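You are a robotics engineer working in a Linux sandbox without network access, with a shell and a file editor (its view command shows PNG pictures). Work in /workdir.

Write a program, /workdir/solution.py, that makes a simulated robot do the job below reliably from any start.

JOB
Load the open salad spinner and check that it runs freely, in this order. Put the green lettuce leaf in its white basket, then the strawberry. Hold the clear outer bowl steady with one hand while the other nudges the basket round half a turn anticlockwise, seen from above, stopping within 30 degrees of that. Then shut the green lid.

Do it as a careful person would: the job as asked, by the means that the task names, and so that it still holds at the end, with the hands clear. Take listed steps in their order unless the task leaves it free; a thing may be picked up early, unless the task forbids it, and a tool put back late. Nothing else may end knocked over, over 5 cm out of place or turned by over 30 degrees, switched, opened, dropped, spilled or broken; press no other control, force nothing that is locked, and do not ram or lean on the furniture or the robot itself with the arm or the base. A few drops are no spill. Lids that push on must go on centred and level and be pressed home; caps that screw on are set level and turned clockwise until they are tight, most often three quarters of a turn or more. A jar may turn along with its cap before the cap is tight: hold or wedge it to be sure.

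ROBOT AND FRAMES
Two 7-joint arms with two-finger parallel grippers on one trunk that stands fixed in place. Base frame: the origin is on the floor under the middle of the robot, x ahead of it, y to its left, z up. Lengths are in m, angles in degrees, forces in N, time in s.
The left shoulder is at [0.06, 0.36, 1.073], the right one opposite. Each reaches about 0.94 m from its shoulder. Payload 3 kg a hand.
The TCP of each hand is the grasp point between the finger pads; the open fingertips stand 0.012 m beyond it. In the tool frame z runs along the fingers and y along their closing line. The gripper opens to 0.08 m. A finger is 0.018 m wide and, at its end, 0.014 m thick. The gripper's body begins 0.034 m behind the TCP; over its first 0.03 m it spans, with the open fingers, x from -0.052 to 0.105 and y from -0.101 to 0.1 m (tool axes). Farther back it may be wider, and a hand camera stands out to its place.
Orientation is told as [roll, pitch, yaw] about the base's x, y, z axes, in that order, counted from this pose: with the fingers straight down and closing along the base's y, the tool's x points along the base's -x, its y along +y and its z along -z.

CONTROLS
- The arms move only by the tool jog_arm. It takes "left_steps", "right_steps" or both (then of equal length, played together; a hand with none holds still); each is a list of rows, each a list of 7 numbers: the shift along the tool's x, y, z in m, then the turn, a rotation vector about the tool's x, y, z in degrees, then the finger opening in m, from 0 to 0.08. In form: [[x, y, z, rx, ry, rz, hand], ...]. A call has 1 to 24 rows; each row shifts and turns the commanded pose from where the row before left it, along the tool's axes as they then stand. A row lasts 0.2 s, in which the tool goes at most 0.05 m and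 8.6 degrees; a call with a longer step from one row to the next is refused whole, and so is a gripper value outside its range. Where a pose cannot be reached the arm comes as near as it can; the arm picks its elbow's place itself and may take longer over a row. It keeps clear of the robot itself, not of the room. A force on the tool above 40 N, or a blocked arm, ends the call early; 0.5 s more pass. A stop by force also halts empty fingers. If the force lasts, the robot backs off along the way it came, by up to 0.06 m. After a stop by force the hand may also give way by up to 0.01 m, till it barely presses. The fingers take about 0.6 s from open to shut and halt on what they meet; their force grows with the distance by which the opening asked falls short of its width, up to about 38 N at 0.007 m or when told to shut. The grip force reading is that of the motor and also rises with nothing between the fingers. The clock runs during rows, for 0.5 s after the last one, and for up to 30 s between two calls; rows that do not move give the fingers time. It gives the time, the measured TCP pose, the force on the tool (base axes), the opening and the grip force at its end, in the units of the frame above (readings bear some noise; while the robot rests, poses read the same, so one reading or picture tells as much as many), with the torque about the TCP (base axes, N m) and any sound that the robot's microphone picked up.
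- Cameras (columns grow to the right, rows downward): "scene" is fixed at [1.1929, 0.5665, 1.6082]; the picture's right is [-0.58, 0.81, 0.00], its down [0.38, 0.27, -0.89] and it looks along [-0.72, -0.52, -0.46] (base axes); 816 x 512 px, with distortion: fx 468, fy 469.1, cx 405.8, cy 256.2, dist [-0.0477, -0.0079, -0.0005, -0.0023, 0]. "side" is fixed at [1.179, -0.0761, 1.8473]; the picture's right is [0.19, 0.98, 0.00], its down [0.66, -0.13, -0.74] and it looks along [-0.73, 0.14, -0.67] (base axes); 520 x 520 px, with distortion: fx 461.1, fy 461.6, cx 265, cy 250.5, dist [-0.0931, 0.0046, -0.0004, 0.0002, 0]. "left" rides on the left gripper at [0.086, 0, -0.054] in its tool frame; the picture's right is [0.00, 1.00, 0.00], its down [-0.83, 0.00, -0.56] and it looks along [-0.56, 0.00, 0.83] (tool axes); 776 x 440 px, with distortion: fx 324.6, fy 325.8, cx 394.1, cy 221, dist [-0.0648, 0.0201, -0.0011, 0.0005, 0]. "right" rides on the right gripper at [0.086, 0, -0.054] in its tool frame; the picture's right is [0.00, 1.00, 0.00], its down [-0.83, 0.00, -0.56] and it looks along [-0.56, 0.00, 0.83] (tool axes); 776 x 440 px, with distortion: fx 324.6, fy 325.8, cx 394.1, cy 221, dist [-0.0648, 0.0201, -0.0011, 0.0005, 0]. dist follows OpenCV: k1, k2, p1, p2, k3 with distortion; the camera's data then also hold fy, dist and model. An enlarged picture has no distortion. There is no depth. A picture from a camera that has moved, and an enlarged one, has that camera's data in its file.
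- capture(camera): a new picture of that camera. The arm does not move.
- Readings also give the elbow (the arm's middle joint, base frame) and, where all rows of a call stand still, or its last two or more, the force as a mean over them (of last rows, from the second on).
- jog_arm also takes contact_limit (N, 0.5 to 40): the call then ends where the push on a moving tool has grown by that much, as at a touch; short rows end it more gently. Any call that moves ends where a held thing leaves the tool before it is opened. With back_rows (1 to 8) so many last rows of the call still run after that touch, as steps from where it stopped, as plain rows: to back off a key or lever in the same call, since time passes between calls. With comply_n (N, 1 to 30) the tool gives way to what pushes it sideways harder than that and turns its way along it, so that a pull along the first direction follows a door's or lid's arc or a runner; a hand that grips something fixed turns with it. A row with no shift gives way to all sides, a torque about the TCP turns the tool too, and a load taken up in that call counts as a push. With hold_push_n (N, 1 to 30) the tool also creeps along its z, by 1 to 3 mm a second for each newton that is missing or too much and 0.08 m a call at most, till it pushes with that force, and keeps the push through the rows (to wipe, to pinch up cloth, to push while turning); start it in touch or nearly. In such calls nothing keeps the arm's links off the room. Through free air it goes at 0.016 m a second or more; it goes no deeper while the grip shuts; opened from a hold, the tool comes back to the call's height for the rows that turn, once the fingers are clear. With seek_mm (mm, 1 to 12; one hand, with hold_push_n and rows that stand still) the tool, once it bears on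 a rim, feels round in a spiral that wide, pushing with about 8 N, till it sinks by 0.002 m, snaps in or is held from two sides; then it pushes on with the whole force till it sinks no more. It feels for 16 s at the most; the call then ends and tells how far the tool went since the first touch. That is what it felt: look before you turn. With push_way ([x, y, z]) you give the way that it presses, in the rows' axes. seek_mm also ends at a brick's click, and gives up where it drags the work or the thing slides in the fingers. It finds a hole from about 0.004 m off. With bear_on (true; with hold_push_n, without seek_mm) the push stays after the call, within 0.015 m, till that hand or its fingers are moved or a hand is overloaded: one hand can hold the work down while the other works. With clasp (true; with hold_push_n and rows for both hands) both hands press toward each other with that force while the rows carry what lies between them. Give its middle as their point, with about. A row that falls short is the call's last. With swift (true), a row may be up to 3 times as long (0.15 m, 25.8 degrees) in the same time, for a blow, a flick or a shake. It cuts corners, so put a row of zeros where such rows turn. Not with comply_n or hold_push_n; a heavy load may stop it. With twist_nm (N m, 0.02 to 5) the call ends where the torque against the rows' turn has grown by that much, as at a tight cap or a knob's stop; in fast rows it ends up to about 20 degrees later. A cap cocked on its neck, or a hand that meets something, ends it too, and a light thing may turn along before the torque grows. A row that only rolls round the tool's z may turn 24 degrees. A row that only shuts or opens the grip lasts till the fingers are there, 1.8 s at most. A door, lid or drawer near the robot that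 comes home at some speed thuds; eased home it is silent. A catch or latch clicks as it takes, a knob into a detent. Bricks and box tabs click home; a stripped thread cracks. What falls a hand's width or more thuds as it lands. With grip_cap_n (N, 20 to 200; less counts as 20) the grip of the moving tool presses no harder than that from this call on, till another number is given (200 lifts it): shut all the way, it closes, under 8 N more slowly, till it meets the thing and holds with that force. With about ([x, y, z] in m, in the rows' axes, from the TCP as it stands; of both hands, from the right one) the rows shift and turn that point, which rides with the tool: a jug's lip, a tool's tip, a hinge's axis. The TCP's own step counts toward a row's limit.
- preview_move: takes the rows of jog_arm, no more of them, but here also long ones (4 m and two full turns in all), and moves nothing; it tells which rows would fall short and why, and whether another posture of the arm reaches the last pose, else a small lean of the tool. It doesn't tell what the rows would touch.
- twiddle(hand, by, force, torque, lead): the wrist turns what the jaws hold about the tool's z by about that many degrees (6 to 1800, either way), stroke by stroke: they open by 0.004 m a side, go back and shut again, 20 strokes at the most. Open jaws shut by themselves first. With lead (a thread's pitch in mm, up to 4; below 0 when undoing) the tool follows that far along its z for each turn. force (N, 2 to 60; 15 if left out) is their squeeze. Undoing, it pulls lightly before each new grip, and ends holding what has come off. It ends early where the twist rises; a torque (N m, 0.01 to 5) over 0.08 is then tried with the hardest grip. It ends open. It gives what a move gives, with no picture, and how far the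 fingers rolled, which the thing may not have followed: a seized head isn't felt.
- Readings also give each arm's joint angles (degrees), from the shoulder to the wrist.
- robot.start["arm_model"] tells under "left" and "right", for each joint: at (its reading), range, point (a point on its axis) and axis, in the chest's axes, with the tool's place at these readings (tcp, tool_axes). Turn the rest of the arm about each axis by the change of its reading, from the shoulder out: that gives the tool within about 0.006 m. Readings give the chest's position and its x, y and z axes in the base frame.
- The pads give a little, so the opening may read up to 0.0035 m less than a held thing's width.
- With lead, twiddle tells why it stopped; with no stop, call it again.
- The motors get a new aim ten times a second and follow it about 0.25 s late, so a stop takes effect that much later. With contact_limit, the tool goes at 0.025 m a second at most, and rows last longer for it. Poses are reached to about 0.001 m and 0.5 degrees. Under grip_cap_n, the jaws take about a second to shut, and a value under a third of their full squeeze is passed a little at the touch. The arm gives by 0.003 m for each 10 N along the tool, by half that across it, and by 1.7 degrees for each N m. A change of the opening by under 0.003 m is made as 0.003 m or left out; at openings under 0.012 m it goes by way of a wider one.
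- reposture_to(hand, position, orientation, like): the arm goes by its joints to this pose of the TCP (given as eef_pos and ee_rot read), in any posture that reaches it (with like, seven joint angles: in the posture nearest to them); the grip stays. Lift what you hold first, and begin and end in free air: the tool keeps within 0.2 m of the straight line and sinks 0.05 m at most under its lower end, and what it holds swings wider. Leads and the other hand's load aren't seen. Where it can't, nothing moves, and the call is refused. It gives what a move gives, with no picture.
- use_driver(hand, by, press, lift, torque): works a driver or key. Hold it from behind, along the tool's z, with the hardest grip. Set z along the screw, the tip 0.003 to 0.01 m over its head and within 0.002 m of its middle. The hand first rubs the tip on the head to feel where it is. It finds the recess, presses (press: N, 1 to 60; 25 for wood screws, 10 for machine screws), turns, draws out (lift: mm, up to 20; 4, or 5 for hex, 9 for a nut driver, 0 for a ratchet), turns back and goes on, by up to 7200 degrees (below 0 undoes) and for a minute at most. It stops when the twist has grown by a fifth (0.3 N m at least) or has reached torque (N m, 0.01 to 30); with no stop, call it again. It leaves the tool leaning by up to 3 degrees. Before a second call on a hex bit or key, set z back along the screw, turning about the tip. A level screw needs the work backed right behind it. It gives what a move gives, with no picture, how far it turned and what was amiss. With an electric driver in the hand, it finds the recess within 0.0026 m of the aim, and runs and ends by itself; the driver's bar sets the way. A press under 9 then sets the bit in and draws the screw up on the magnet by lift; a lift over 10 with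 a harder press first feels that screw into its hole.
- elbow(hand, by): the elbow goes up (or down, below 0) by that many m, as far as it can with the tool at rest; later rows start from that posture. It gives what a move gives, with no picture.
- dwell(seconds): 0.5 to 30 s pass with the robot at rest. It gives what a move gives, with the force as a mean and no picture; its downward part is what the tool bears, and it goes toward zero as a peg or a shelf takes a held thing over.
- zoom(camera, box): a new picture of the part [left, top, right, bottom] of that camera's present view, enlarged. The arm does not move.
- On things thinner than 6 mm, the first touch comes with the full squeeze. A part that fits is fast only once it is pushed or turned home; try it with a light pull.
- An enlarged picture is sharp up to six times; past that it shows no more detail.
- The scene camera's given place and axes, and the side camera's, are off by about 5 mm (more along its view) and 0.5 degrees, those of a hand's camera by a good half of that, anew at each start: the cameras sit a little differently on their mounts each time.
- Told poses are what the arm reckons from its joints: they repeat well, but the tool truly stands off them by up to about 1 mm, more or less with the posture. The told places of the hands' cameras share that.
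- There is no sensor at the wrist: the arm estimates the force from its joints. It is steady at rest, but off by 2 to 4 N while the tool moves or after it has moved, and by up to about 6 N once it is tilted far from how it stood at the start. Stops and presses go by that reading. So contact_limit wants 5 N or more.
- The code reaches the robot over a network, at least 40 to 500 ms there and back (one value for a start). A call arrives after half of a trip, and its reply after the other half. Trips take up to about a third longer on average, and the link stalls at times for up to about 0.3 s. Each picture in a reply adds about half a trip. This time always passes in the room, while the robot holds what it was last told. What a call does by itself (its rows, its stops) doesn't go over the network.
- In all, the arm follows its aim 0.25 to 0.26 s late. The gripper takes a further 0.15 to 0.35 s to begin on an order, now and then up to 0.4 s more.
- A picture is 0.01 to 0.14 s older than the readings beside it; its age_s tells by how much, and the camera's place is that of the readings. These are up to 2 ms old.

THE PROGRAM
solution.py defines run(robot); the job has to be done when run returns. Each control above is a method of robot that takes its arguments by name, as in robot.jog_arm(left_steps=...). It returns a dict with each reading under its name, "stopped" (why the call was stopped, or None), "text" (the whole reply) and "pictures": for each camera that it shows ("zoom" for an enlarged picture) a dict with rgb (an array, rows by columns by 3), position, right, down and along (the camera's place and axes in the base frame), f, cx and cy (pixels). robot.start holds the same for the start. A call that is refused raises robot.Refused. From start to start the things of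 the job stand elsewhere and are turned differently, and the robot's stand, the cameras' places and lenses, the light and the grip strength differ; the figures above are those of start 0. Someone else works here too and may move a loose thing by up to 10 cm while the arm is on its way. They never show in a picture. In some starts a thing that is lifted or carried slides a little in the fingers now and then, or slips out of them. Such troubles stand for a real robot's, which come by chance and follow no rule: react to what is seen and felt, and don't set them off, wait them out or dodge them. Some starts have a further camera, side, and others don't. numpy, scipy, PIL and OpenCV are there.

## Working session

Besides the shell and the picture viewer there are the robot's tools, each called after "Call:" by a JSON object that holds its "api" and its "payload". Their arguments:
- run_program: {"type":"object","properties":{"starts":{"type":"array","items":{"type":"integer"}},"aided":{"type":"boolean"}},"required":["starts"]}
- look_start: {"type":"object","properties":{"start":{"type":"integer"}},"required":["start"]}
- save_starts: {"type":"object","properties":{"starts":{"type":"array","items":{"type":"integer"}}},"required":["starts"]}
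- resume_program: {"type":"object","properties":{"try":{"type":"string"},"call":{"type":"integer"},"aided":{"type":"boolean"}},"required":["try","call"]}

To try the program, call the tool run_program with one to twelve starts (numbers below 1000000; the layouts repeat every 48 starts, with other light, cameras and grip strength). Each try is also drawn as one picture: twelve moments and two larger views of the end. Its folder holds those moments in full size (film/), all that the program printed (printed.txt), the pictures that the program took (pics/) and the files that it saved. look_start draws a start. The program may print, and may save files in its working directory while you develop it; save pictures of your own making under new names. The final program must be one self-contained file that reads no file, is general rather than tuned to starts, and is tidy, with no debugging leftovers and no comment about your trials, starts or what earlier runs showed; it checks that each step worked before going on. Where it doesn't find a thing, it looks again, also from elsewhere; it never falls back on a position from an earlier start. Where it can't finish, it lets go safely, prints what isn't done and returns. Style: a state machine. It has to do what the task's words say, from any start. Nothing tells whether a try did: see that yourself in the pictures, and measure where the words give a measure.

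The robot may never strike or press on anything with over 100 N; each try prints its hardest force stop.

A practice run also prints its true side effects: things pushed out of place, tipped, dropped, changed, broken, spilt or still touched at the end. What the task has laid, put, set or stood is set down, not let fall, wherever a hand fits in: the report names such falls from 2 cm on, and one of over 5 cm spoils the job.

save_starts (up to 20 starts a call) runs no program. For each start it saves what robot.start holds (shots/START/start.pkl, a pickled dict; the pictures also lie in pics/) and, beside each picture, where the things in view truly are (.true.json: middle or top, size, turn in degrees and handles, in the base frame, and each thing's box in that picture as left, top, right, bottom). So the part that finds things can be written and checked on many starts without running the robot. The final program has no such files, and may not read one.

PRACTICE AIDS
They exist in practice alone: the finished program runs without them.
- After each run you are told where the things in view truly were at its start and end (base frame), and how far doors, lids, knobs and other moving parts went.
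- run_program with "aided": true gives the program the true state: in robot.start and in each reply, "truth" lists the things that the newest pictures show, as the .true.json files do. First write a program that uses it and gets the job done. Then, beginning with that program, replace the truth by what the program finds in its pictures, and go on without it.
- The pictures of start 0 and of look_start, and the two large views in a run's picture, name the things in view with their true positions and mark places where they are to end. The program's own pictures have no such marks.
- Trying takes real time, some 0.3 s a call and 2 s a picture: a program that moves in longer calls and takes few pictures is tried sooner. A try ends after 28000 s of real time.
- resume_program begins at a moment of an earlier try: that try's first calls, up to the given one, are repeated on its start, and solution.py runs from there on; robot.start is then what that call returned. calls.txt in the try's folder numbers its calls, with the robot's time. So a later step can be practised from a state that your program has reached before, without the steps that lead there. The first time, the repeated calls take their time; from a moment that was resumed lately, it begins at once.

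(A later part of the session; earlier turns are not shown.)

Call:
{"api": "run_program", "payload": {"starts": [487,493,501,508,510,480,482,484,489,491,496,499]}}

```text
start 487: the program ran to its end; ended at 380 s after 209 calls; force stops 0; side effects: none; picture: runs/053_start487/film.png
truly, at the start (base frame, m): lettuce leaf middle [0.683, -0.415, 0.904], turned -78.0 degrees; salad spinner basket top [0.807, 0.116, 0.916], turned 83.0 degrees; strawberry middle [0.793, 0.397, 0.914], turned 125.0 degrees; salad spinner middle [0.8, 0.117, 0.964], turned 83.0 degrees; salad spinner basket middle [0.807, 0.116, 0.947], turned to 0.0 degrees (shut 0.0, open 360.0); salad spinner lid middle [0.636, 0.139, 1.158], turned to 105.0 degrees (shut 0.0, open 105.0)
truly, at the end (base frame, m): lettuce leaf middle [0.833, 0.154, 0.92], turned -177.0 degrees; salad spinner middle [0.803, 0.118, 0.964], turned 82.0 degrees; salad spinner basket middle [0.811, 0.117, 0.947], turned to 172.9 degrees (shut 0.0, open 360.0); salad spinner lid middle [0.813, 0.116, 1.029], turned to -0.0 degrees (shut 0.0, open 105.0); food dehydrator heat dial middle [0.21, 0.916, 1.137], turned to 0.0 degrees (shut 0.0, open 180.0)
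truly, parts that move: salad spinner basket turns from 0 (shut) to 360 (open) degrees: 0 at the start, 0 to 0.1 on the way, 0.1 at the end; salad spinner lid turns from 0 (shut) to 105 (open) degrees: 105 at the start, -0 to 105 on the way, -0 at the end; food dehydrator heat dial turns from 0 (shut) to 180 (open) degrees: 0 at the start, 0 to 0 on the way, 0 at the end; salad spinner crank turns from 0 (shut) to 360 (open) degrees: -0 at the start, -0.2 to -0 on the way, -0.2 at the end; cutlery top drawer slides from 0 (shut) to 380 (open) mm: 0 at the start, 0 to 0 on the way, 0 at the end; soda maker locking bolt slides from 0 (shut) to 22 (open) mm: 0 at the start, 0 to 0 on the way, 0 at the end; cutlery second drawer slides from 0 (shut) to 380 (open) mm: 0 at the start, 0 to 0 on the way, 0 at the end; soda maker vent button slides from 0 (shut) to 3 (open) mm: -0 at the start, -0 to -0 on the way, -0 at the end
place: the lettuce leaf has slipped out
The job is done.

start 493: the program ran to its end; ended at 252 s after 140 calls; force stops 0; side effects: none; picture: runs/053_start493/film.png
truly, at the start (base frame, m): lettuce leaf middle [0.805, -0.265, 0.904], turned 96.0 degrees; salad spinner basket top [0.781, -0.065, 0.916], turned -177.0 degrees; strawberry middle [0.683, 0.195, 0.914], turned 88.0 degrees; salad spinner middle [0.781, -0.072, 0.964], turned -177.0 degrees; salad spinner basket middle [0.781, -0.065, 0.947], turned to -0.0 degrees (shut 0.0, open 360.0); salad spinner lid middle [0.791, -0.238, 1.158], turned to 105.0 degrees (shut 0.0, open 105.0); salad spinner crank middle [0.793, -0.273, 1.103], turned to -0.0 degrees (shut 0.0, open 360.0)
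truly, at the end (base frame, m): lettuce leaf middle [0.826, -0.267, 0.904], turned 82.0 degrees; salad spinner basket top [0.781, -0.065, 0.916], turned -177.0 degrees; strawberry middle [0.683, 0.195, 0.914], turned 88.0 degrees; salad spinner middle [0.781, -0.072, 0.964], turned -177.0 degrees; salad spinner basket middle [0.781, -0.065, 0.947], turned to -0.0 degrees (shut 0.0, open 360.0); salad spinner lid middle [0.791, -0.238, 1.158], turned to 105.0 degrees (shut 0.0, open 105.0)
truly, parts that move: salad spinner basket turns from 0 (shut) to 360 (open) degrees: -0 at the start, -0 to -0 on the way, -0 at the end; salad spinner lid turns from 0 (shut) to 105 (open) degrees: 105 at the start, 105 to 105 on the way, 105 at the end; salad spinner crank turns from 0 (shut) to 360 (open) degrees: -0 at the start, -0 to -0 on the way, -0 at the end; food dehydrator heat dial turns from 0 (shut) to 180 (open) degrees: 0 at the start, 0 to 0 on the way, 0 at the end
pick: the lettuce leaf is not between the fingers
pick: the lettuce leaf is out of reach
pick: the lettuce leaf is out of reach
pick: the lettuce leaf is out of reach
pick: the lettuce leaf is out of reach
pick: the lettuce leaf is out of reach
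pick: the lettuce leaf is out of reach
pick: the lettuce leaf is out of reach
pick: the lettuce leaf is out of reach
pick: the lettuce leaf is out of reach
pick: the lettuce leaf is out of reach
pick: the lettuce leaf is out of reach
Not done: putting the lettuce leaf in the basket, putting the strawberry in the basket, turning the basket, shutting the lid.

start 501: the program ran to its end; ended at 472 s after 262 calls; force stops 0; side effects: none; picture: runs/053_start501/film.png
truly, at the start (base frame, m): lettuce leaf middle [0.733, -0.27, 0.904], turned -46.0 degrees; salad spinner basket top [0.655, 0.193, 0.916], turned 9.0 degrees; strawberry middle [0.741, 0.407, 0.914], turned 150.0 degrees; salad spinner middle [0.654, 0.201, 0.964], turned 9.0 degrees; salad spinner basket middle [0.655, 0.193, 0.947], turned to -0.0 degrees (shut 0.0, open 360.0); salad spinner lid middle [0.628, 0.364, 1.158], turned to 105.0 degrees (shut 0.0, open 105.0)
truly, at the end (base frame, m): lettuce leaf middle [0.665, 0.21, 0.92], turned 45.0 degrees; salad spinner basket top [0.656, 0.191, 0.916], turned -172.0 degrees; strawberry middle [0.672, 0.169, 0.931], turned -50.0 degrees; salad spinner middle [0.654, 0.199, 0.964], turned 9.0 degrees; salad spinner basket middle [0.656, 0.191, 0.947], turned to 178.4 degrees (shut 0.0, open 360.0); salad spinner lid middle [0.656, 0.19, 1.029], turned to -0.0 degrees (shut 0.0, open 105.0)
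truly, parts that move: salad spinner basket turns from 0 (shut) to 360 (open) degrees: -0 at the start, -0 to 178.7 on the way, 178.7 at the end; salad spinner lid turns from 0 (shut) to 105 (open) degrees: 105 at the start, -0 to 105 on the way, -0 at the end; salad spinner crank turns from 0 (shut) to 360 (open) degrees: -0 at the start, -0.1 to -0 on the way, -0.1 at the end; cutlery top drawer slides from 0 (shut) to 380 (open) mm: 0 at the start, 0 to 0 on the way, 0 at the end; food dehydrator door turns from 0 (shut) to 110 (open) degrees: 0 at the start, 0 to 0 on the way, 0 at the end; cutlery second drawer slides from 0 (shut) to 380 (open) mm: 0 at the start, 0 to 0 on the way, 0 at the end; salad spinner basket turns from 0 (shut) to 360 (open) degrees: 178.7 at the start, 178.7 to 178.7 on the way, 178.7 at the end; salad spinner basket turns from 0 (shut) to 360 (open) degrees: 178.4 at the start, 178.4 to 178.4 on the way, 178.4 at the end
pick: the strawberry has slipped out
place: the strawberry has slipped out
The job is done.

start 508: the program ran to its end; ended at 389 s after 181 calls; force stops 0; side effects: none; picture: runs/053_start508/film.png
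truly, at the start (base frame, m): lettuce leaf middle [0.609, -0.447, 0.904], turned -99.0 degrees; salad spinner basket top [0.646, 0.03, 0.916], turned 134.0 degrees; strawberry middle [0.835, 0.472, 0.914], turned 165.0 degrees; salad spinner middle [0.641, 0.025, 0.964], turned 134.0 degrees; salad spinner basket middle [0.646, 0.03, 0.947], turned to -0.0 degrees (shut 0.0, open 360.0); salad spinner lid middle [0.521, -0.09, 1.158], turned to 105.0 degrees (shut 0.0, open 105.0); salad spinner crank middle [0.496, -0.115, 1.103], turned to -0.0 degrees (shut 0.0, open 360.0)
truly, at the end (base frame, m): lettuce leaf middle [0.626, 0.069, 0.92], turned -84.0 degrees; strawberry middle [0.667, 0.025, 0.93], turned 20.0 degrees; salad spinner middle [0.637, 0.025, 0.964], turned 135.0 degrees; salad spinner basket middle [0.642, 0.03, 0.947], turned to 184.1 degrees (shut 0.0, open 360.0); salad spinner lid middle [0.644, 0.031, 1.029], turned to -0.0 degrees (shut 0.0, open 105.0)
truly, parts that move: salad spinner basket turns from 0 (shut) to 360 (open) degrees: -0 at the start, -0.1 to -0 on the way, -0.1 at the end; salad spinner lid turns from 0 (shut) to 105 (open) degrees: 105 at the start, -0 to 105 on the way, -0 at the end; salad spinner crank turns from 0 (shut) to 360 (open) degrees: -0 at the start, -0 to 0.2 on the way, 0.2 at the end; cutlery top drawer slides from 0 (shut) to 380 (open) mm: 0 at the start, 0 to 0 on the way, 0 at the end; butter churn paddle turns from 0 (shut) to 360 (open) degrees: 0 at the start, 0 to 0 on the way, 0 at the end; butter churn crank turns from 0 (shut) to 360 (open) degrees: 0 at the start, 0 to 0 on the way, 0 at the end; salad spinner basket turns from 0 (shut) to 360 (open) degrees: -0 at the start, -0.3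 to 183.9 on the way, 183.2 at the end; salad spinner basket turns from 0 (shut) to 360 (open) degrees: 183.3 at the start, 183.3 to 183.3 on the way, 183.3 at the end
The job is done.

start 510: the program ran to its end; ended at 694 s after 403 calls; force stops 0; side effects: none; picture: runs/053_start510/film.png
truly, at the start (base frame, m): lettuce leaf middle [0.79, -0.352, 0.904], turned -174.0 degrees; salad spinner basket top [0.626, -0.126, 0.916], turned -177.0 degrees; strawberry middle [0.661, 0.288, 0.914], turned 158.0 degrees; salad spinner middle [0.626, -0.133, 0.964], turned -177.0 degrees; salad spinner basket middle [0.626, -0.126, 0.947], turned to 0.0 degrees (shut 0.0, open 360.0); salad spinner lid middle [0.634, -0.298, 1.158], turned to 105.0 degrees (shut 0.0, open 105.0); salad spinner crank middle [0.636, -0.334, 1.103], turned to 0.0 degrees (shut 0.0, open 360.0)
truly, at the end (base frame, m): strawberry middle [0.637, -0.105, 0.93], turned 84.0 degrees; salad spinner middle [0.628, -0.129, 0.964], turned -179.0 degrees; salad spinner basket middle [0.628, -0.122, 0.947], turned to 181.3 degrees (shut 0.0, open 360.0); salad spinner lid middle [0.628, -0.12, 1.029], turned to -0.0 degrees (shut 0.0, open 105.0); food dehydrator heat dial middle [0.16, 0.816, 1.137], turned to 0.0 degrees (shut 0.0, open 180.0)
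truly, parts that move: salad spinner basket turns from 0 (shut) to 360 (open) degrees: 0 at the start, 0 to 0 on the way, 0 at the end; salad spinner lid turns from 0 (shut) to 105 (open) degrees: 105 at the start, -0 to 105 on the way, -0 at the end; salad spinner crank turns from 0 (shut) to 360 (open) degrees: 0 at the start, -0.1 to 0 on the way, -0.1 at the end; food dehydrator heat dial turns from 0 (shut) to 180 (open) degrees: 0 at the start, 0 to 0 on the way, 0 at the end; bottle capper ram slides from -2 (shut) to 54 (open) mm: -0 at the start, -0 to -0 on the way, -0 at the end; bottle capper lever turns from 0 (shut) to 100 (open) degrees: -0 at the start, -0 to -0 on the way, -0 at the end; cutlery top drawer slides from 0 (shut) to 380 (open) mm: 0 at the start, 0 to 0 on the way, 0 at the end; cutlery second drawer slides from 0 (shut) to 380 (open) mm: 0 at the start, 0 to 0 on the way, 0 at the end
pick: the lettuce leaf is out of reach
pick: stopped in row 2 (right hand): the force on the tool changed by as much as was asked; the commanded pose now lies on the row's line, as far along as the tool got
pick: the right hand has no room for it
pick: the right hand has no room for it
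pick: the lettuce leaf is out of reach
pick: the lettuce leaf is out of reach
pick: the lettuce leaf is not between the fingers
place: the right arm took another posture
The job is done.

start 480: the program ran to its end; ended at 313 s after 164 calls; force stops 0; side effects: none; picture: runs/053_start480/film.png
truly, at the start (base frame, m): lettuce leaf middle [0.663, -0.211, 0.904], turned 22.0 degrees; salad spinner basket top [0.617, 0.178, 0.916], turned 91.0 degrees; strawberry middle [0.628, 0.395, 0.914], turned 106.0 degrees; salad spinner middle [0.609, 0.178, 0.964], turned 91.0 degrees; salad spinner basket middle [0.617, 0.178, 0.947], turned to -0.0 degrees (shut 0.0, open 360.0); salad spinner lid middle [0.444, 0.176, 1.158], turned to 105.0 degrees (shut 0.0, open 105.0); salad spinner crank middle [0.408, 0.176, 1.103], turned to -0.0 degrees (shut 0.0, open 360.0)
truly, at the end (base frame, m): lettuce leaf middle [0.669, 0.179, 0.92], turned 17.0 degrees; salad spinner basket top [0.623, 0.178, 0.916], turned -93.0 degrees; strawberry middle [0.63, 0.15, 0.93], turned -97.0 degrees; salad spinner middle [0.616, 0.178, 0.964], turned 90.0 degrees; salad spinner basket middle [0.623, 0.178, 0.947], turned to 177.5 degrees (shut 0.0, open 360.0); salad spinner lid middle [0.625, 0.178, 1.029], turned to -0.0 degrees (shut 0.0, open 105.0)
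truly, parts that move: salad spinner basket turns from 0 (shut) to 360 (open) degrees: -0 at the start, -0 to 0.1 on the way, 0.1 at the end; salad spinner lid turns from 0 (shut) to 105 (open) degrees: 105 at the start, -0 to 105 on the way, -0 at the end; salad spinner crank turns from 0 (shut) to 360 (open) degrees: -0 at the start, -0 to 0.1 on the way, 0 at the end; cutlery top drawer slides from 0 (shut) to 380 (open) mm: 0 at the start, 0 to 0 on the way, 0 at the end; cutlery second drawer slides from 0 (shut) to 380 (open) mm: 0 at the start, 0 to 0 on the way, 0 at the end; salad spinner basket turns from 0 (shut) to 360 (open) degrees: 0.2 at the start, 0.2 to 0.2 on the way, 0.2 at the end; salad spinner basket turns from 0 (shut) to 360 (open) degrees: 0.2 at the start, 0.2 to 0.2 on the way, 0.2 at the end; salad spinner basket turns from 0 (shut) to 360 (open) degrees: 0.2 at the start, -0.2 to 178.1 on the way, 178.1 at the end
The job is done.

start 482: the program ran to its end; ended at 336 s after 188 calls; force stops 0; side effects: none; picture: runs/053_start482/film.png
truly, at the start (base frame, m): lettuce leaf middle [0.543, -0.353, 0.904], turned -79.0 degrees; salad spinner basket top [0.653, 0.162, 0.916], turned 116.0 degrees; strawberry middle [0.583, 0.387, 0.914], turned 49.0 degrees; salad spinner middle [0.646, 0.159, 0.964], turned 116.0 degrees; salad spinner basket middle [0.653, 0.162, 0.947], turned to 0.0 degrees (shut 0.0, open 360.0); salad spinner lid middle [0.498, 0.086, 1.158], turned to 105.0 degrees (shut 0.0, open 105.0); salad spinner crank middle [0.466, 0.07, 1.103], turned to 0.0 degrees (shut 0.0, open 360.0)
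truly, at the end (base frame, m): lettuce leaf middle [0.66, 0.194, 0.92], turned -104.0 degrees; salad spinner middle [0.651, 0.157, 0.964], turned 115.0 degrees; salad spinner basket middle [0.657, 0.161, 0.947], turned to 180.2 degrees (shut 0.0, open 360.0); salad spinner lid middle [0.659, 0.161, 1.029], turned to -0.0 degrees (shut 0.0, open 105.0)
truly, parts that move: salad spinner basket turns from 0 (shut) to 360 (open) degrees: 0 at the start, 0 to 0.1 on the way, 0.1 at the end; salad spinner lid turns from 0 (shut) to 105 (open) degrees: 105 at the start, -0 to 105 on the way, -0 at the end; salad spinner crank turns from 0 (shut) to 360 (open) degrees: 0 at the start, -0.4 to 0 on the way, -0.4 at the end; cutlery top drawer slides from 0 (shut) to 380 (open) mm: 0 at the start, 0 to 0 on the way, 0 at the end; cutlery second drawer slides from 0 (shut) to 380 (open) mm: 0 at the start, 0 to 0 on the way, 0 at the end; salad spinner basket turns from 0 (shut) to 360 (open) degrees: 0.4 at the start, 0.4 to 0.4 on the way, 0.4 at the end; salad spinner basket turns from 0 (shut) to 360 (open) degrees: 0.5 at the start, -0.1 to 180 on the way, 179.9 at the end; salad spinner basket turns from 0 (shut) to 360 (open) degrees: 180.2 at the start, 180.2 to 180.2 on the way, 180.2 at the end
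The job is done.

start 484: the program ran to its end; ended at 424 s after 198 calls; force stops 0; side effects: none; picture: runs/053_start484/film.png
truly, at the start (base frame, m): lettuce leaf middle [0.766, -0.307, 0.904], turned 139.0 degrees; salad spinner basket top [0.681, 0.028, 0.916], turned 81.0 degrees; strawberry middle [0.588, 0.298, 0.914], turned -34.0 degrees; salad spinner middle [0.674, 0.029, 0.964], turned 81.0 degrees; salad spinner basket middle [0.681, 0.028, 0.947], turned to -0.0 degrees (shut 0.0, open 360.0); salad spinner lid middle [0.51, 0.054, 1.158], turned to 105.0 degrees (shut 0.0, open 105.0); salad spinner crank middle [0.475, 0.059, 1.103], turned to -0.0 degrees (shut 0.0, open 360.0)
truly, at the end (base frame, m): lettuce leaf middle [0.7, -0.011, 0.92], turned -73.0 degrees; salad spinner basket top [0.684, 0.029, 0.916], turned -98.0 degrees; strawberry middle [0.734, 0.034, 0.93], turned 105.0 degrees; salad spinner middle [0.676, 0.03, 0.964], turned 81.0 degrees; salad spinner basket middle [0.684, 0.029, 0.947], turned to 180.7 degrees (shut 0.0, open 360.0); salad spinner lid middle [0.686, 0.029, 1.029], turned to -0.0 degrees (shut 0.0, open 105.0)
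truly, parts that move: salad spinner basket turns from 0 (shut) to 360 (open) degrees: -0 at the start, -0 to 0.2 on the way, 0.2 at the end; salad spinner lid turns from 0 (shut) to 105 (open) degrees: 105 at the start, -0 to 105 on the way, -0 at the end; salad spinner crank turns from 0 (shut) to 360 (open) degrees: -0 at the start, -0.1 to -0 on the way, -0.1 at the end; cutlery top drawer slides from 0 (shut) to 380 (open) mm: 0 at the start, 0 to 0 on the way, 0 at the end; food dehydrator heat dial turns from 0 (shut) to 180 (open) degrees: 0 at the start, 0 to 0 on the way, 0 at the end; food dehydrator door turns from 0 (shut) to 110 (open) degrees: 0 at the start, 0 to 0 on the way, 0 at the end; salad spinner basket turns from 0 (shut) to 360 (open) degrees: 0.2 at the start, 0.2 to 180.5 on the way, 180.5 at the end; salad spinner basket turns from 0 (shut) to 360 (open) degrees: 180.5 at the start, 180.5 to 180.7 on the way, 180.7 at the end
shut: the left arm took another posture
The job is done.

start 489: the program ran to its end; ended at 323 s after 169 calls; force stops 0; side effects: none; picture: runs/053_start489/film.png
truly, at the start (base frame, m): lettuce leaf middle [0.707, -0.292, 0.904], turned -170.0 degrees; salad spinner basket top [0.726, 0.035, 0.916], turned -39.0 degrees; strawberry middle [0.583, 0.401, 0.914], turned 37.0 degrees; salad spinner middle [0.731, 0.041, 0.964], turned -39.0 degrees; salad spinner basket middle [0.726, 0.035, 0.947], turned to -0.0 degrees (shut 0.0, open 360.0); salad spinner lid middle [0.834, 0.17, 1.158], turned to 105.0 degrees (shut 0.0, open 105.0)
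truly, at the end (base frame, m): lettuce leaf middle [0.743, -0.006, 0.92], turned 99.0 degrees; salad spinner middle [0.728, 0.035, 0.964], turned -38.0 degrees; salad spinner basket middle [0.723, 0.029, 0.947], turned to 181.1 degrees (shut 0.0, open 360.0); salad spinner lid middle [0.722, 0.027, 1.029], turned to -0.0 degrees (shut 0.0, open 105.0)
truly, parts that move: salad spinner basket turns from 0 (shut) to 360 (open) degrees: -0 at the start, -0 to 0.1 on the way, 0.1 at the end; salad spinner lid turns from 0 (shut) to 105 (open) degrees: 105 at the start, -0 to 105 on the way, -0 at the end; salad spinner crank turns from 0 (shut) to 360 (open) degrees: -0 at the start, -0 to 0.1 on the way, 0.1 at the end; cutlery top drawer slides from 0 (shut) to 380 (open) mm: 0 at the start, 0 to 0 on the way, 0 at the end; soda maker locking bolt slides from 0 (shut) to 22 (open) mm: 0 at the start, 0 to 0 on the way, 0 at the end; cutlery second drawer slides from 0 (shut) to 380 (open) mm: 0 at the start, 0 to 0 on the way, 0 at the end; salad spinner basket turns from 0 (shut) to 360 (open) degrees: 0 at the start, 0 to 0 on the way, 0 at the end; salad spinner basket turns from 0 (shut) to 360 (open) degrees: 0 at the start, 0 to 181.5 on the way, 181.4 at the end
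The job is done.

start 491: the program ran to its end; ended at 310 s after 173 calls; force stops 0; side effects: none; picture: runs/053_start491/film.png
truly, at the start (base frame, m): lettuce leaf middle [0.678, -0.366, 0.904], turned 23.0 degrees; salad spinner basket top [0.632, -0.023, 0.916], turned 91.0 degrees; strawberry middle [0.554, 0.161, 0.914], turned 70.0 degrees; salad spinner middle [0.624, -0.023, 0.964], turned 91.0 degrees; salad spinner basket middle [0.632, -0.023, 0.947], turned to 0.0 degrees (shut 0.0, open 360.0); salad spinner lid middle [0.459, -0.026, 1.158], turned to 105.0 degrees (shut 0.0, open 105.0); salad spinner crank middle [0.423, -0.027, 1.103], turned to 0.0 degrees (shut 0.0, open 360.0)
truly, at the end (base frame, m): lettuce leaf middle [0.668, -0.001, 0.92], turned -152.0 degrees; strawberry middle [0.628, 0.017, 0.93], turned 124.0 degrees; salad spinner middle [0.63, -0.026, 0.964], turned 90.0 degrees; salad spinner basket middle [0.638, -0.026, 0.947], turned to 180.7 degrees (shut 0.0, open 360.0); salad spinner lid middle [0.64, -0.026, 1.029], turned to -0.0 degrees (shut 0.0, open 105.0)
truly, parts that move: salad spinner basket turns from 0 (shut) to 360 (open) degrees: 0 at the start, -0.3 to 0 on the way, -0.1 at the end; salad spinner lid turns from 0 (shut) to 105 (open) degrees: 105 at the start, -0 to 105 on the way, -0 at the end; salad spinner crank turns from 0 (shut) to 360 (open) degrees: 0 at the start, 0 to 0.1 on the way, 0.1 at the end; cutlery top drawer slides from 0 (shut) to 380 (open) mm: 0 at the start, 0 to 0 on the way, 0 at the end; salad spinner basket turns from 0 (shut) to 360 (open) degrees: 0 at the start, 0 to 0 on the way, 0 at the end; salad spinner basket turns from 0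 (shut) to 360 (open) degrees: -0 at the start, -0 to -0 on the way, -0 at the end; salad spinner basket turns from 0 (shut) to 360 (open) degrees: -0 at the start, -0.3 to 180.9 on the way, 180.6 at the end; salad spinner basket turns from 0 (shut) to 360 (open) degrees: 180.5 at the start, 180.5 to 180.5 on the way, 180.5 at the end
The job is done.

start 496: the program ran to its end; ended at 400 s after 211 calls; force stops 0; side effects: none; picture: runs/053_start496/film.png
truly, at the start (base frame, m): lettuce leaf middle [0.56, -0.193, 0.904], turned 109.0 degrees; salad spinner basket top [0.625, 0.033, 0.916], turned -71.0 degrees; strawberry middle [0.754, 0.445, 0.914], turned -116.0 degrees; salad spinner middle [0.632, 0.035, 0.964], turned -71.0 degrees; salad spinner basket middle [0.625, 0.033, 0.947], turned to -0.0 degrees (shut 0.0, open 360.0); salad spinner lid middle [0.788, 0.09, 1.158], turned to 105.0 degrees (shut 0.0, open 105.0)
truly, at the end (base frame, m): lettuce leaf middle [0.605, 0.0, 0.92], turned -116.0 degrees; salad spinner middle [0.629, 0.036, 0.964], turned -71.0 degrees; salad spinner basket middle [0.622, 0.033, 0.947], turned to 179.2 degrees (shut 0.0, open 360.0); salad spinner lid middle [0.62, 0.032, 1.029], turned to -0.0 degrees (shut 0.0, open 105.0)
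truly, parts that move: salad spinner basket turns from 0 (shut) to 360 (open) degrees: -0 at the start, -0.1 to -0 on the way, -0.1 at the end; salad spinner lid turns from 0 (shut) to 105 (open) degrees: 105 at the start, -0 to 105 on the way, -0 at the end; basin cupboard left door turns from 0 (shut) to 102 (open) degrees: 0 at the start, 0 to 0 on the way, 0 at the end; cutlery top drawer slides from 0 (shut) to 380 (open) mm: 0 at the start, 0 to 0 on the way, 0 at the end; cutlery second drawer slides from 0 (shut) to 380 (open) mm: 0 at the start, 0 to 0 on the way, 0 at the end; salad spinner basket turns from 0 (shut) to 360 (open) degrees: -0 at the start, -0 to 179.2 on the way, 179.2 at the end; salad spinner basket turns from 0 (shut) to 360 (open) degrees: -0 at the start, -0.1 to 179.1 on the way, 179.1 at the end; soda maker locking bolt slides from 0 (shut) to 22 (open) mm: 0 at the start, 0 to 0 on the way, 0 at the end
place: the strawberry has slipped out
The job is done.

start 499: the program ran to its end; ended at 362 s after 190 calls; force stops 0; side effects: none; picture: runs/053_start499/film.png
truly, at the start (base frame, m): lettuce leaf middle [0.727, -0.334, 0.904], turned -152.0 degrees; salad spinner basket top [0.703, -0.113, 0.916], turned 81.0 degrees; strawberry middle [0.887, 0.343, 0.914], turned -41.0 degrees; salad spinner middle [0.696, -0.112, 0.964], turned 81.0 degrees; salad spinner basket middle [0.703, -0.113, 0.947], turned to -0.0 degrees (shut 0.0, open 360.0); salad spinner lid middle [0.532, -0.085, 1.158], turned to 105.0 degrees (shut 0.0, open 105.0); salad spinner crank middle [0.497, -0.079, 1.103], turned to 0.0 degrees (shut 0.0, open 360.0)
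truly, at the end (base frame, m): lettuce leaf middle [0.718, -0.154, 0.92], turned 73.0 degrees; salad spinner middle [0.697, -0.112, 0.964], turned 82.0 degrees; salad spinner basket middle [0.705, -0.113, 0.947], turned to 178.5 degrees (shut 0.0, open 360.0); salad spinner lid middle [0.707, -0.113, 1.029], turned to -0.0 degrees (shut 0.0, open 105.0); food dehydrator heat dial middle [0.21, 0.766, 1.137], turned to 0.0 degrees (shut 0.0, open 180.0)
truly, parts that move: salad spinner basket turns from 0 (shut) to 360 (open) degrees: -0 at the start, -0 to -0 on the way, 0 at the end; salad spinner lid turns from 0 (shut) to 105 (open) degrees: 105 at the start, -0 to 105 on the way, -0 at the end; salad spinner crank turns from 0 (shut) to 360 (open) degrees: 0 at the start, 0 to 0.3 on the way, 0.3 at the end; food dehydrator heat dial turns from 0 (shut) to 180 (open) degrees: 0 at the start, 0 to 0 on the way, 0 at the end; cutlery top drawer slides from 0 (shut) to 380 (open) mm: 0 at the start, 0 to 0 on the way, 0 at the end; food dehydrator door turns from 0 (shut) to 110 (open) degrees: 0 at the start, 0 to 0 on the way, 0 at the end; butter churn paddle turns from 0 (shut) to 360 (open) degrees: 0 at the start, 0 to 0 on the way, 0 at the end; butter churn crank turns from 0 (shut) to 360 (open) degrees: 0 at the start, 0 to 0 on the way, 0 at the end
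The job is done.
```

```bash
cd /workdir; wc -l src/*.py; cat build.py; cat sub.py; cat show.sh; sed -n 1,420p solution.py
```

```text
  166 src/a_base.py
  314 src/b_vision.py
  327 src/c_arm.py
  127 src/d_moves.py
  122 src/e_rig.py
  491 src/f_job.py
   42 src/z_dev.py
 1589 total
import sys,glob,re
dev='final' not in sys.argv
fs=sorted(glob.glob('/workdir/src/*.py'))
s=''.join(open(f).read() for f in fs if dev or not f.endswith('z_dev.py'))
if not dev: s=''.join(l for l in s.splitlines(True) if not l.rstrip().endswith('# dev'))
open('/workdir/solution.py','w').write(s); compile(s,'s','exec'); print(len(s.splitlines()),'lines')
def sub(p,*pairs):
    p='/workdir/src/'+p
    s=open(p).read()
    for a,b in pairs:
        assert s.count(a)==1,(p,a,s.count(a))
        s=s.replace(a,b)
    open(p,'w').write(s)
#!/bin/bash
# condensed log of a run
grep -v "repost" $1/printed.txt | grep -vE "^ +$|STATE choose" | awk '/jog_ar/ && !/stopped|heard|reach/ {next} {print}' | cut -c1-${2:-190}
"""Load a salad spinner, turn its basket half a turn while holding the bowl, and shut the lid.

The job is a state machine (class Job).  It rests on a model of the spinner that is fitted to the
pictures, and on a model of the arms with which every move is checked before it is made.
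Lengths are in metres and angles in radians, unless a name or a comment says otherwise.
"""
from collections import Counter
from dataclasses import dataclass, replace

import cv2
import numpy as np
from scipy.ndimage import map_coordinates
from scipy.sparse.csgraph import dijkstra
from scipy.spatial.distance import cdist
from scipy.spatial.transform import Rotation

HANDS = ("left", "right")
X, Y, Z = IDENTITY = np.eye(3)
FINGERS_DOWN = np.diag([-1.0, 1.0, -1.0])
rad = np.radians

# Heights in the base frame and sizes of the things.
COUNTER_Z = 0.900
FLOOR_Z = 0.916                       # the basket's floor
RING_R, RING_Z = 0.1045, 1.0133       # the middle of the basket's top ring
RING_TOP = 1.015
RIM_R, RIM_Z = 0.120, 1.020           # the middle of the bowl's wall, at its rim
WALL_LEAN, FLAT = rad(11.8), rad(30)  # the wall is made of twelve flats, with a corner at the hinge
HINGE_R, HINGE_Z = 0.135, 1.026
LID_R, LID_HALF, LID_OPEN = 0.125, 0.005, rad(105)
TAB_END, TAB_WIDTH = 0.283, 0.050     # the lid's tab: its end from the hinge, and its width
FINGERTIP, FINGER_HALF = 0.0115, 0.009


@dataclass(frozen=True)
class Food:
    name: str
    length: float
    width: float
    height: float
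    reach: float                      # from its widest place to its far end
    askew: float                      # how far off square to its length it is still gripped well

    def balls(self, seen):
        """Spheres (x, y, z, radius) that cover it where it was seen lying."""
        middle, end = seen.position + (self.height - self.width) / 2 * Z, self.reach - self.width / 2
        return beads((middle - end * heading(seen.axis), middle + end * heading(seen.axis), self.width / 2, 3))

    def has_moved(self, before, now):
        along, across, _ = np.abs((now.position - before.position) @ turn(Z, before.axis))
        swung = abs(now.axis - before.axis) * (self.reach - self.width / 2)
        return along > max(0.2 * self.length, 0.009) or across > 0.009 or swung > 0.01


LEAF = Food("lettuce leaf", 0.088, 0.043, 0.009, 0.058, rad(12))
BERRY = Food("strawberry", 0.034, 0.031, 0.029, 0.019, rad(22))
BERRY_PROFILE = np.array([(-0.019, 0.002), (-0.0095, 0.0115), (0.001, 0.015), (0.007, 0.0143), (0.013, 0.0105)])
BERRY_CROWN = 0.015                   # where its sepals sit on its axis; the profile gives radii along that axis


class Trouble(Exception):
    """A step did not work as planned."""


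# ---------------------------------------------------------------- geometry

def norm(v):
    return np.sqrt(np.einsum("...i,...i->...", v, v))


def unit(v):
    return v / (norm(v)[..., None] + 1e-12)


def wrap(angle):
    return (angle + np.pi) % (2 * np.pi) - np.pi


def heading(angle):
    """The level unit vector at this angle from the base's x."""
    return np.stack([np.cos(angle), np.sin(angle), np.zeros_like(angle)], -1)


def turn(axis, angle):
    """Rotation matrices about one unit axis."""
    x, y, z = axis
    k, angle = np.array([[0, -z, y], [z, 0, -x], [-y, x, 0]]), np.asarray(angle)[..., None, None]
    return IDENTITY + np.sin(angle) * k + (1 - np.cos(angle)) * (k @ k)


def apply(rot, v):
    return np.einsum("...ij,...j->...i", rot, v)


def grid(*axes):
    return np.stack(np.meshgrid(*axes, indexing="ij"), -1).reshape(-1, len(axes))


def to_segment(points, a, b):
    a, way = np.asarray(a), np.subtract(b, a)
    along = np.clip((points - a) @ way / (way @ way), 0, 1)
    return norm(points - a - along[..., None] * way)


def to_box(*excess):
    """Signed distance to a box, from how far a point lies outside it along each axis."""
    outside = np.sqrt(sum(np.maximum(e, 0) ** 2 for e in excess))
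    return outside + np.minimum(np.maximum.reduce(excess), 0)


def beads(*strings):
    """Spheres (x, y, z, radius) set along lines, each given as (from, to, radius, count)."""
    return np.vstack([np.c_[np.linspace(a, b, count), np.full(count, r)] for a, b, r, count in strings])


def lid_frame(centre, facing, angle):
    """Hinge point, and the axes from hinge to tab, along the hinge and out of the lid's top."""
    out, angle = heading(facing), np.asarray(angle)[..., None]
    hinge = centre + HINGE_R * out + HINGE_Z * Z
    radial = np.sin(angle) * Z - np.cos(angle) * out
    return hinge, radial, np.cross(out, Z), np.cos(angle) * Z + np.sin(angle) * out


@dataclass(frozen=True)
class Spinner:
    centre: np.ndarray                # the basket's axis, at z = 0
    facing: float                     # the direction from there to the hinge
    lid: float = LID_OPEN

    def frame(self, angle=None):
        return lid_frame(self.centre, self.facing, self.lid if angle is None else angle)

    def is_like(self, other):
        return (norm(self.centre - other.centre) < 0.012 and abs(wrap(self.facing - other.facing)) < rad(4)
                and abs(self.lid - other.lid) < rad(4))

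    def to_bowl(self, points):
        d = points - self.centre
        section = np.stack([np.hypot(d[..., 0], d[..., 1]), d[..., 2]], -1)
        outer = to_segment(section, (0.098, COUNTER_Z), (RIM_R + 0.001, RIM_Z - 0.003))
        inner = to_segment(section, (0.083, FLOOR_Z), (RING_R, RING_TOP - 0.003))
        return np.minimum(outer, inner) - 0.004

    def to_lid(self, points, angle=None):
        """Distance to the lid with its hinge, tab and crank."""
        hinge, *axes = self.frame(angle)
        r, s, n = (np.einsum("...i,...i->...", points - hinge, axis) for axis in axes)
        s, from_middle = np.abs(s), np.hypot(r - HINGE_R, s)
        return np.minimum.reduce([
            to_box(from_middle - LID_R, np.abs(n) - LID_HALF - 0.001),
            to_box(np.abs(r - HINGE_R) - (TAB_END - HINGE_R), s - TAB_WIDTH / 2, np.abs(n) - LID_HALF),
            to_box(np.hypot(r, n) - 0.018, s - 0.033),
            to_box(np.abs(r - 0.11) - 0.048, s - 0.022, np.abs(n - 0.017) - 0.016),
            to_box(np.hypot(r - 0.075, s) - 0.018, np.abs(n - 0.05) - 0.05)])

    def outlines(self):
        """Point sets whose hulls cover the opaque green parts, with some room to spare."""
        hinge, *axes = self.frame()
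        a = np.linspace(0, 2 * np.pi, 24)
        disc = np.c_[HINGE_R + (LID_R + 0.008) * np.cos(a), (LID_R + 0.008) * np.sin(a), 0 * a]
        parts = (np.r_[disc + 0.012 * Z, disc - 0.012 * Z],
                 grid((0.25, TAB_END + 0.012), (-0.036, 0.036), (-0.014, 0.014)),
                 grid((-0.034, 0.02), (-0.042, 0.042), (-0.024, 0.024)))
        return [hinge + part @ np.array(axes) for part in parts]


# ---------------------------------------------------------------- vision

# Where the dark pad meets the light finger, on the open finger at +y (tool frame).
PAD_EDGES = np.array([[[0.0062, 0.05074, 0.0072], [0.0062, 0.05082, -0.0036]],
                      [[0.0062, 0.04724, -0.0068], [0.0062, 0.04224, -0.0118]]])


class View:
    """One picture with its camera and the colour maps drawn from it."""

    def __init__(self, picture, shift=0.0, fixed=False):
        self.position = np.asarray(picture["position"]) + shift
        self.axes = np.array([picture[k] for k in ("right", "down", "along")])
        self.focal = np.array([picture["f"], picture.get("fy", picture["f"])])
        self.middle = np.array([picture["cx"], picture["cy"]])
        self.dist = np.array(picture.get("dist", np.zeros(5)), float)
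        self.fixed = fixed
        self.rgb = cv2.GaussianBlur(np.asarray(picture["rgb"], np.float32), (0, 0), 0.7)
        hue, saturation, value = cv2.split(cv2.cvtColor(self.rgb, cv2.COLOR_RGB2HSV))
        self.light = np.log(self.rgb.min(2) + 15)
        self.green = (np.clip((32 - np.abs(hue - 94)) / 6, 0, 1) * np.clip((saturation - 0.2) / 0.12, 0, 1)
                      * np.clip((value - 35) / 20, 0, 1))
        self.leafy = (np.abs(hue - 88) < 26) & (saturation > 0.3) & (value > 70)
        self.sepals = (np.abs(hue - 95) < 35) & (saturation > 0.42) & (value > 25)
        self.red = ((hue < 9) | (hue > 340)) & (saturation > 0.5) & (value > 50)

    def colour_of(self, food):
        return self.leafy if food is LEAF else self.red

    def project(self, points):
        """Pixel places of points; those out of the lens's field land far outside the picture."""
        d = (points - self.position) @ self.axes.T
        depth = np.maximum(d[..., 2], 1e-3)
        x, y = d[..., 0] / depth, d[..., 1] / depth
        r2 = np.minimum(x * x + y * y, 2.5)
        k1, k2, p1, p2, k3 = self.dist
        scale = 1 + r2 * (k1 + r2 * (k2 + r2 * k3))
        inside = r2 < 2.5
        bent = np.stack([x * scale + inside * (2 * p1 * x * y + p2 * (r2 + 2 * x * x)),
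                         y * scale + inside * (2 * p2 * x * y + p1 * (r2 + 2 * y * y))], -1)
        return np.clip(self.middle + self.focal * bent, -2e4, 2e4)

    def rays(self, pixels):
        """Directions through pixels, of unit depth."""
        matrix = np.array([[self.focal[0], 0, self.middle[0]], [0, self.focal[1], self.middle[1]], [0, 0, 1]])
        flat = cv2.undistortPoints(np.asarray(pixels, float).reshape(-1, 1, 2), matrix, self.dist)[:, 0]
        return np.c_[flat, np.ones(len(flat))] @ self.axes

    def shows(self, pixels):
        return ((pixels > 1) & (pixels < np.array(self.light.shape[::-1]) - 2)).all(-1)

    @staticmethod
    def sample(image, pixels):
        return map_coordinates(image, [pixels[..., 1], pixels[..., 0]], output=np.float32, order=1, mode="nearest")

    def across(self, points, tangents):
        """Pixel places of points on a curve, and the curve's unit normals in the picture."""
        pixels = self.project(points)
        way = unit(self.project(points + 1e-3 * tangents) - pixels)
        return pixels, np.stack([way[..., 1], -way[..., 0]], -1)

    def pixels_for(self, size, points):
        return np.maximum(size * self.focal[0] / norm(points - self.position), 1.5)[..., None]


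def climb(score, start, spans, rounds, count=7):
    """The best point of score, by ever finer grids round the best one so far."""
    best, spans = np.array(start, float), np.array(spans, float)
    for _ in range(rounds):
        tried = best + grid(*(np.linspace(-s, s, count) for s in spans))
        values = score(tried)
        best, spans = tried[np.argmax(values)], spans * 3 / count
    return best, values.max()


def mount_error(picture, position, rot):
    """How far a hand's camera sits from its told place (tool axes), from the look of the open fingers."""
    view = View(picture)
    along = np.linspace(0, 1, 10)[:, None, None]
    edge = (PAD_EDGES[:, 0] + along * np.diff(PAD_EDGES, axis=1)[:, 0]).reshape(-1, 3)
    way = np.tile(unit(np.diff(PAD_EDGES, axis=1)[:, 0]), (10, 1))
    points, tangents = (np.r_[v, v * (1, -1, 1)] for v in (edge, way))
    side = np.sign(points[:, 1:2])

    def score(shifts):
        pixels, normal = view.across(position + (points - shifts[:, None]) @ rot.T, tangents @ rot.T)
        step = (view.sample(view.light, pixels + 1.2 * side * normal)
                - view.sample(view.light, pixels - 1.2 * side * normal))
        return np.tanh(step / 0.6).mean(1)

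    rough, _ = climb(score, np.zeros(3), [0.009] * 3, 1, count=31)
    shift, value = climb(score, rough, [0.0008] * 3, 3)
    return shift if value > 0.45 else np.zeros(3)


def ring_score(view, centres, width=0.0038):
    """How well a thin white ring shows round each of these axes."""
    a = np.linspace(0, 2 * np.pi, 72, endpoint=False)
    points = centres[:, None] + RING_R * heading(a) + RING_Z * Z
    pixels, normal = view.across(points, heading(a + np.pi / 2))
    aside = normal * view.pixels_for(width, points)
    on, before, after = (view.sample(view.light, pixels + k * aside) for k in (0, -1, 1))
    return (np.tanh((on - np.maximum(before, after)) / 0.25).clip(0) * view.shows(pixels)).mean(1)


def lid_score(view, centres, facings, angles, width=0.004):
    """How well the edge of a green disc shows, for each of these places of the lid."""
    hinge, radial, lateral, top = (v[..., None, :] for v in lid_frame(centres, facings, angles))
    a = np.linspace(0.25, 2 * np.pi - 0.25, 48)[:, None]
    middle, out = hinge + HINGE_R * radial, np.cos(a) * radial + np.sin(a) * lateral
    sight = middle + LID_R * out - view.position
    face = -np.sign((sight * out).sum(-1) * (sight * top).sum(-1))[..., None]
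    points = middle + LID_R * out + face * LID_HALF * top
    pixels, normal = view.across(points, np.cos(a) * lateral - np.sin(a) * radial)
    normal *= np.sign(((pixels - view.project(middle)) * normal).sum(-1))[..., None]
    score = 0
    for k in (0.5, 1.0):
        aside = k * normal * view.pixels_for(width, points)
        score = score + view.sample(view.green, pixels - aside) - view.sample(view.green, pixels + aside)
    return (score / 2 * view.shows(pixels)).mean(-1)


def fit_spinner(views, guess, span, swing):
    """The spinner's place near a guess that suits the pictures best, and its score."""
    def score(tried, width):
        centres = tried * (1, 1, 0)
        return sum((0.5 if view.fixed else 1.0) * (lid_score(view, centres, tried[:, 2], guess.lid, width)
                                                   + 2 * ring_score(view, centres)) for view in views)

    best, _ = climb(lambda t: score(t, span / 2), [*guess.centre[:2], guess.facing], [span, span, swing], 2)
    best, value = climb(lambda t: score(t, 0.004), best, [span / 3, span / 3, swing / 3], 3)
    return Spinner(best * (1, 1, 0), wrap(best[2]), guess.lid), value


def lid_angle(views, spinner):
    """How far the lid stands open."""
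    angles = np.linspace(0, LID_OPEN, 106)
    return angles[np.argmax(sum(lid_score(view, spinner.centre, spinner.facing, angles) for view in views))]


def find_spinner(views, known=None):
    """Search for the spinner: wide open anywhere, or with its lid moved where it is known.  Gives it with its score."""
    hinge, radial, _, _ = lid_frame(np.zeros(3), 0.0, LID_OPEN)
    setback, _, height = hinge + HINGE_R * radial
    middles = grid(np.arange(0.1, 1.2, 0.02), np.arange(-1.0, 1.0, 0.02), [height])
    votes = sum(view.sample(view.green, view.project(middles)) * view.shows(view.project(middles)) for view in views)
    middles = middles[votes >= min(0.5 * votes.max(), 1.5)][:1500]
    facings = np.tile(np.linspace(-np.pi, np.pi, 30, endpoint=False), len(middles))
    centres = np.repeat(middles, 30, 0) * (1, 1, 0) - setback * heading(facings)
    scores = sum(lid_score(view, centres, facings, LID_OPEN, 0.025) for view in views)
    fits = []
    for lid, doubt in ((known.lid, 0.0), (lid_angle(views, known), 0.1)) if known else ():
        spinner, score = fit_spinner(views, replace(known, lid=lid), 0.012, rad(4))
        fits.append((spinner, score - doubt))
    for _ in range(4):
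        i = np.argmax(scores)
        fits.append(fit_spinner(views, Spinner(centres[i], facings[i]), 0.03, rad(10)))
        scores[norm(centres - centres[i]) < 0.06] = -np.inf
    return max(fits, key=lambda fit: fit[1])


def centre_on_ring(view, spinner):
    """The spinner with its axis set right from a close picture, or None where the ring does not show there."""
    def score(tried):
        return ring_score(view, np.c_[tried, np.zeros(len(tried))])

    rough, _ = climb(score, spinner.centre[:2], [0.018] * 2, 1, count=25)
    best, value = climb(score, rough, [0.002] * 2, 3)
    if value > 0.15 and norm(best - spinner.centre[:2]) < 0.015:
        return replace(spinner, centre=np.r_[best, 0])
    return None


def face_by_lid(view, spinner):
    """The spinner with its facing set right from a close picture, or None where the lid's edge does not show there."""
    (facing,), value = climb(lambda tried: lid_score(view, spinner.centre, tried[:, 0], spinner.lid),
                             [spinner.facing], [rad(5)], 2, count=21)
    return replace(spinner, facing=facing) if value > 0.1 else None


@dataclass(frozen=True)
class Sighting:
    position: np.ndarray
    axis: float                       # the direction of the thing's length
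    weight: float = 1.0
    axis_known: bool = True           # a strawberry's shows only from close by
    eyes: int = 1                     # from how many places it was seen


def hidden_by_lid(view, spinner):
    mask = np.zeros(view.light.shape, np.uint8)
    for part in spinner.outlines():
        part = part[(part - view.position) @ view.axes[2] > 0.01]
        if len(part) > 2:
            cv2.fillConvexPoly(mask, cv2.convexHull(view.project(part).astype(np.int32)), 1)
    return mask > 0


def berry_axis(view, position, pixels):
    """Which way a lying strawberry's crown points, by the outline of its red pixels and by the sepals near them."""
    axes, ways = rad(np.arange(0, 360, 5.0)), heading(np.linspace(0, 2 * np.pi, 24, endpoint=False))
    body = (BERRY_PROFILE[:, :1, None] * X + BERRY_PROFILE[:, 1:, None] * np.roll(ways, 1, 1)).reshape(-1, 3)
    scale = 1000 * (position - view.position) @ view.axes[2] / view.focal[0]      # millimetres to a pixel
    outlines = view.project(position + body @ turn(Z, axes).swapaxes(1, 2))
    waves = np.fft.rfft((pixels @ ways[:, :2].T).max(0) - (outlines @ ways[:, :2].T).max(1))
    waves[:, :2] = 0                  # size and place do not count
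    misfit = np.abs(np.fft.irfft(waves)).mean(1)
    sepals = np.argwhere(cv2.erode(view.sepals.astype(np.uint8), np.ones((2, 2))))[:, ::-1] - 0.5
    sepals = sepals[norm(sepals - view.project(position)) * scale < 26]
    if len(sepals):
        crowns = view.project(position + BERRY_CROWN * heading(axes))
        misfit += 0.1 * min(len(sepals) * scale ** 2 / 80, 1) * norm(crowns - np.median(sepals, 0))
    return axes[np.argmin(misfit)]


def sightings(view, food, spinner, ground=COUNTER_Z):
    """Patches of the picture that have this food's colour, and about its size if they lie on the ground."""
    hidden = hidden_by_lid(view, spinner)
    mask = (view.leafy & ~hidden if food is LEAF else view.red).astype(np.uint8)
    bridge = 3 if food is LEAF else int(0.008 * view.focal[0] / (view.position[2] - ground)) | 3      # spans a sepal
    mask = cv2.morphologyEx(mask, cv2.MORPH_CLOSE, np.ones((bridge, bridge)))
    mask = cv2.morphologyEx(mask, cv2.MORPH_OPEN, np.ones((2, 2)))
    count, labels, stats, _ = cv2.connectedComponentsWithStats(mask)
    near_lid = cv2.dilate(hidden.astype(np.uint8), np.ones((3, 3))) > 0
    found = []
    for label in np.flatnonzero(stats[:, cv2.CC_STAT_AREA] >= 20)[1:]:
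        patch = (labels == label).astype(np.uint8)
        if food is BERRY:
            cv2.fillConvexPoly(patch, cv2.convexHull(cv2.findNonZero(patch)), 1)
        rows, columns = np.nonzero(patch)
        pixels = np.c_[columns, rows] - 0.5
        rays = view.rays(pixels)
        if unit(rays)[:, 2].max() > -0.05:
            continue
        depth = (ground + food.height / 2 - view.position[2]) / rays[:, 2]
        if food is LEAF:
            points = view.position + depth[:, None] * rays
            position = np.average(points, 0, depth ** 3)
            spread, axes = np.linalg.eigh(np.cov(points[:, :2].T, aweights=depth ** 3))
            misfit = np.log(4 * np.sqrt(spread + 1e-9) / (food.width, food.length)) / (0.35, 0.25)
            axis = np.arctan2(axes[1, 1], axes[0, 1])
            skew = np.average(((points - position) @ heading(axis)) ** 3, 0, depth ** 3) / spread[1] ** 1.5
            position = position - np.clip(0.036 * skew, -0.01, 0.01) * heading(axis)      # to its widest place
        else:
            solid = norm(rays) ** -3 / view.focal.prod()
            sight = unit(np.average(unit(rays), 0, solid))
            distance = (ground + food.height / 2 - view.position[2]) / sight[2]
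            position = view.position + distance * sight
            axis = berry_axis(view, position, pixels) if distance < 0.3 else None
            outline = 4 * np.sqrt(np.linalg.eigvalsh(np.cov(unit(rays).T))[1:] + 1e-9)
            sizes = np.r_[2 * np.sqrt(solid.sum() / np.pi), outline] * distance
            misfit = np.log(sizes / (0.029, 0.027, 0.032)) / 0.3
        cut = near_lid[rows, columns].any() or not view.shows(pixels).all()
        weight = np.exp(-0.5 * (misfit ** 2).sum()) * (0.5 if cut else 1.0)
```

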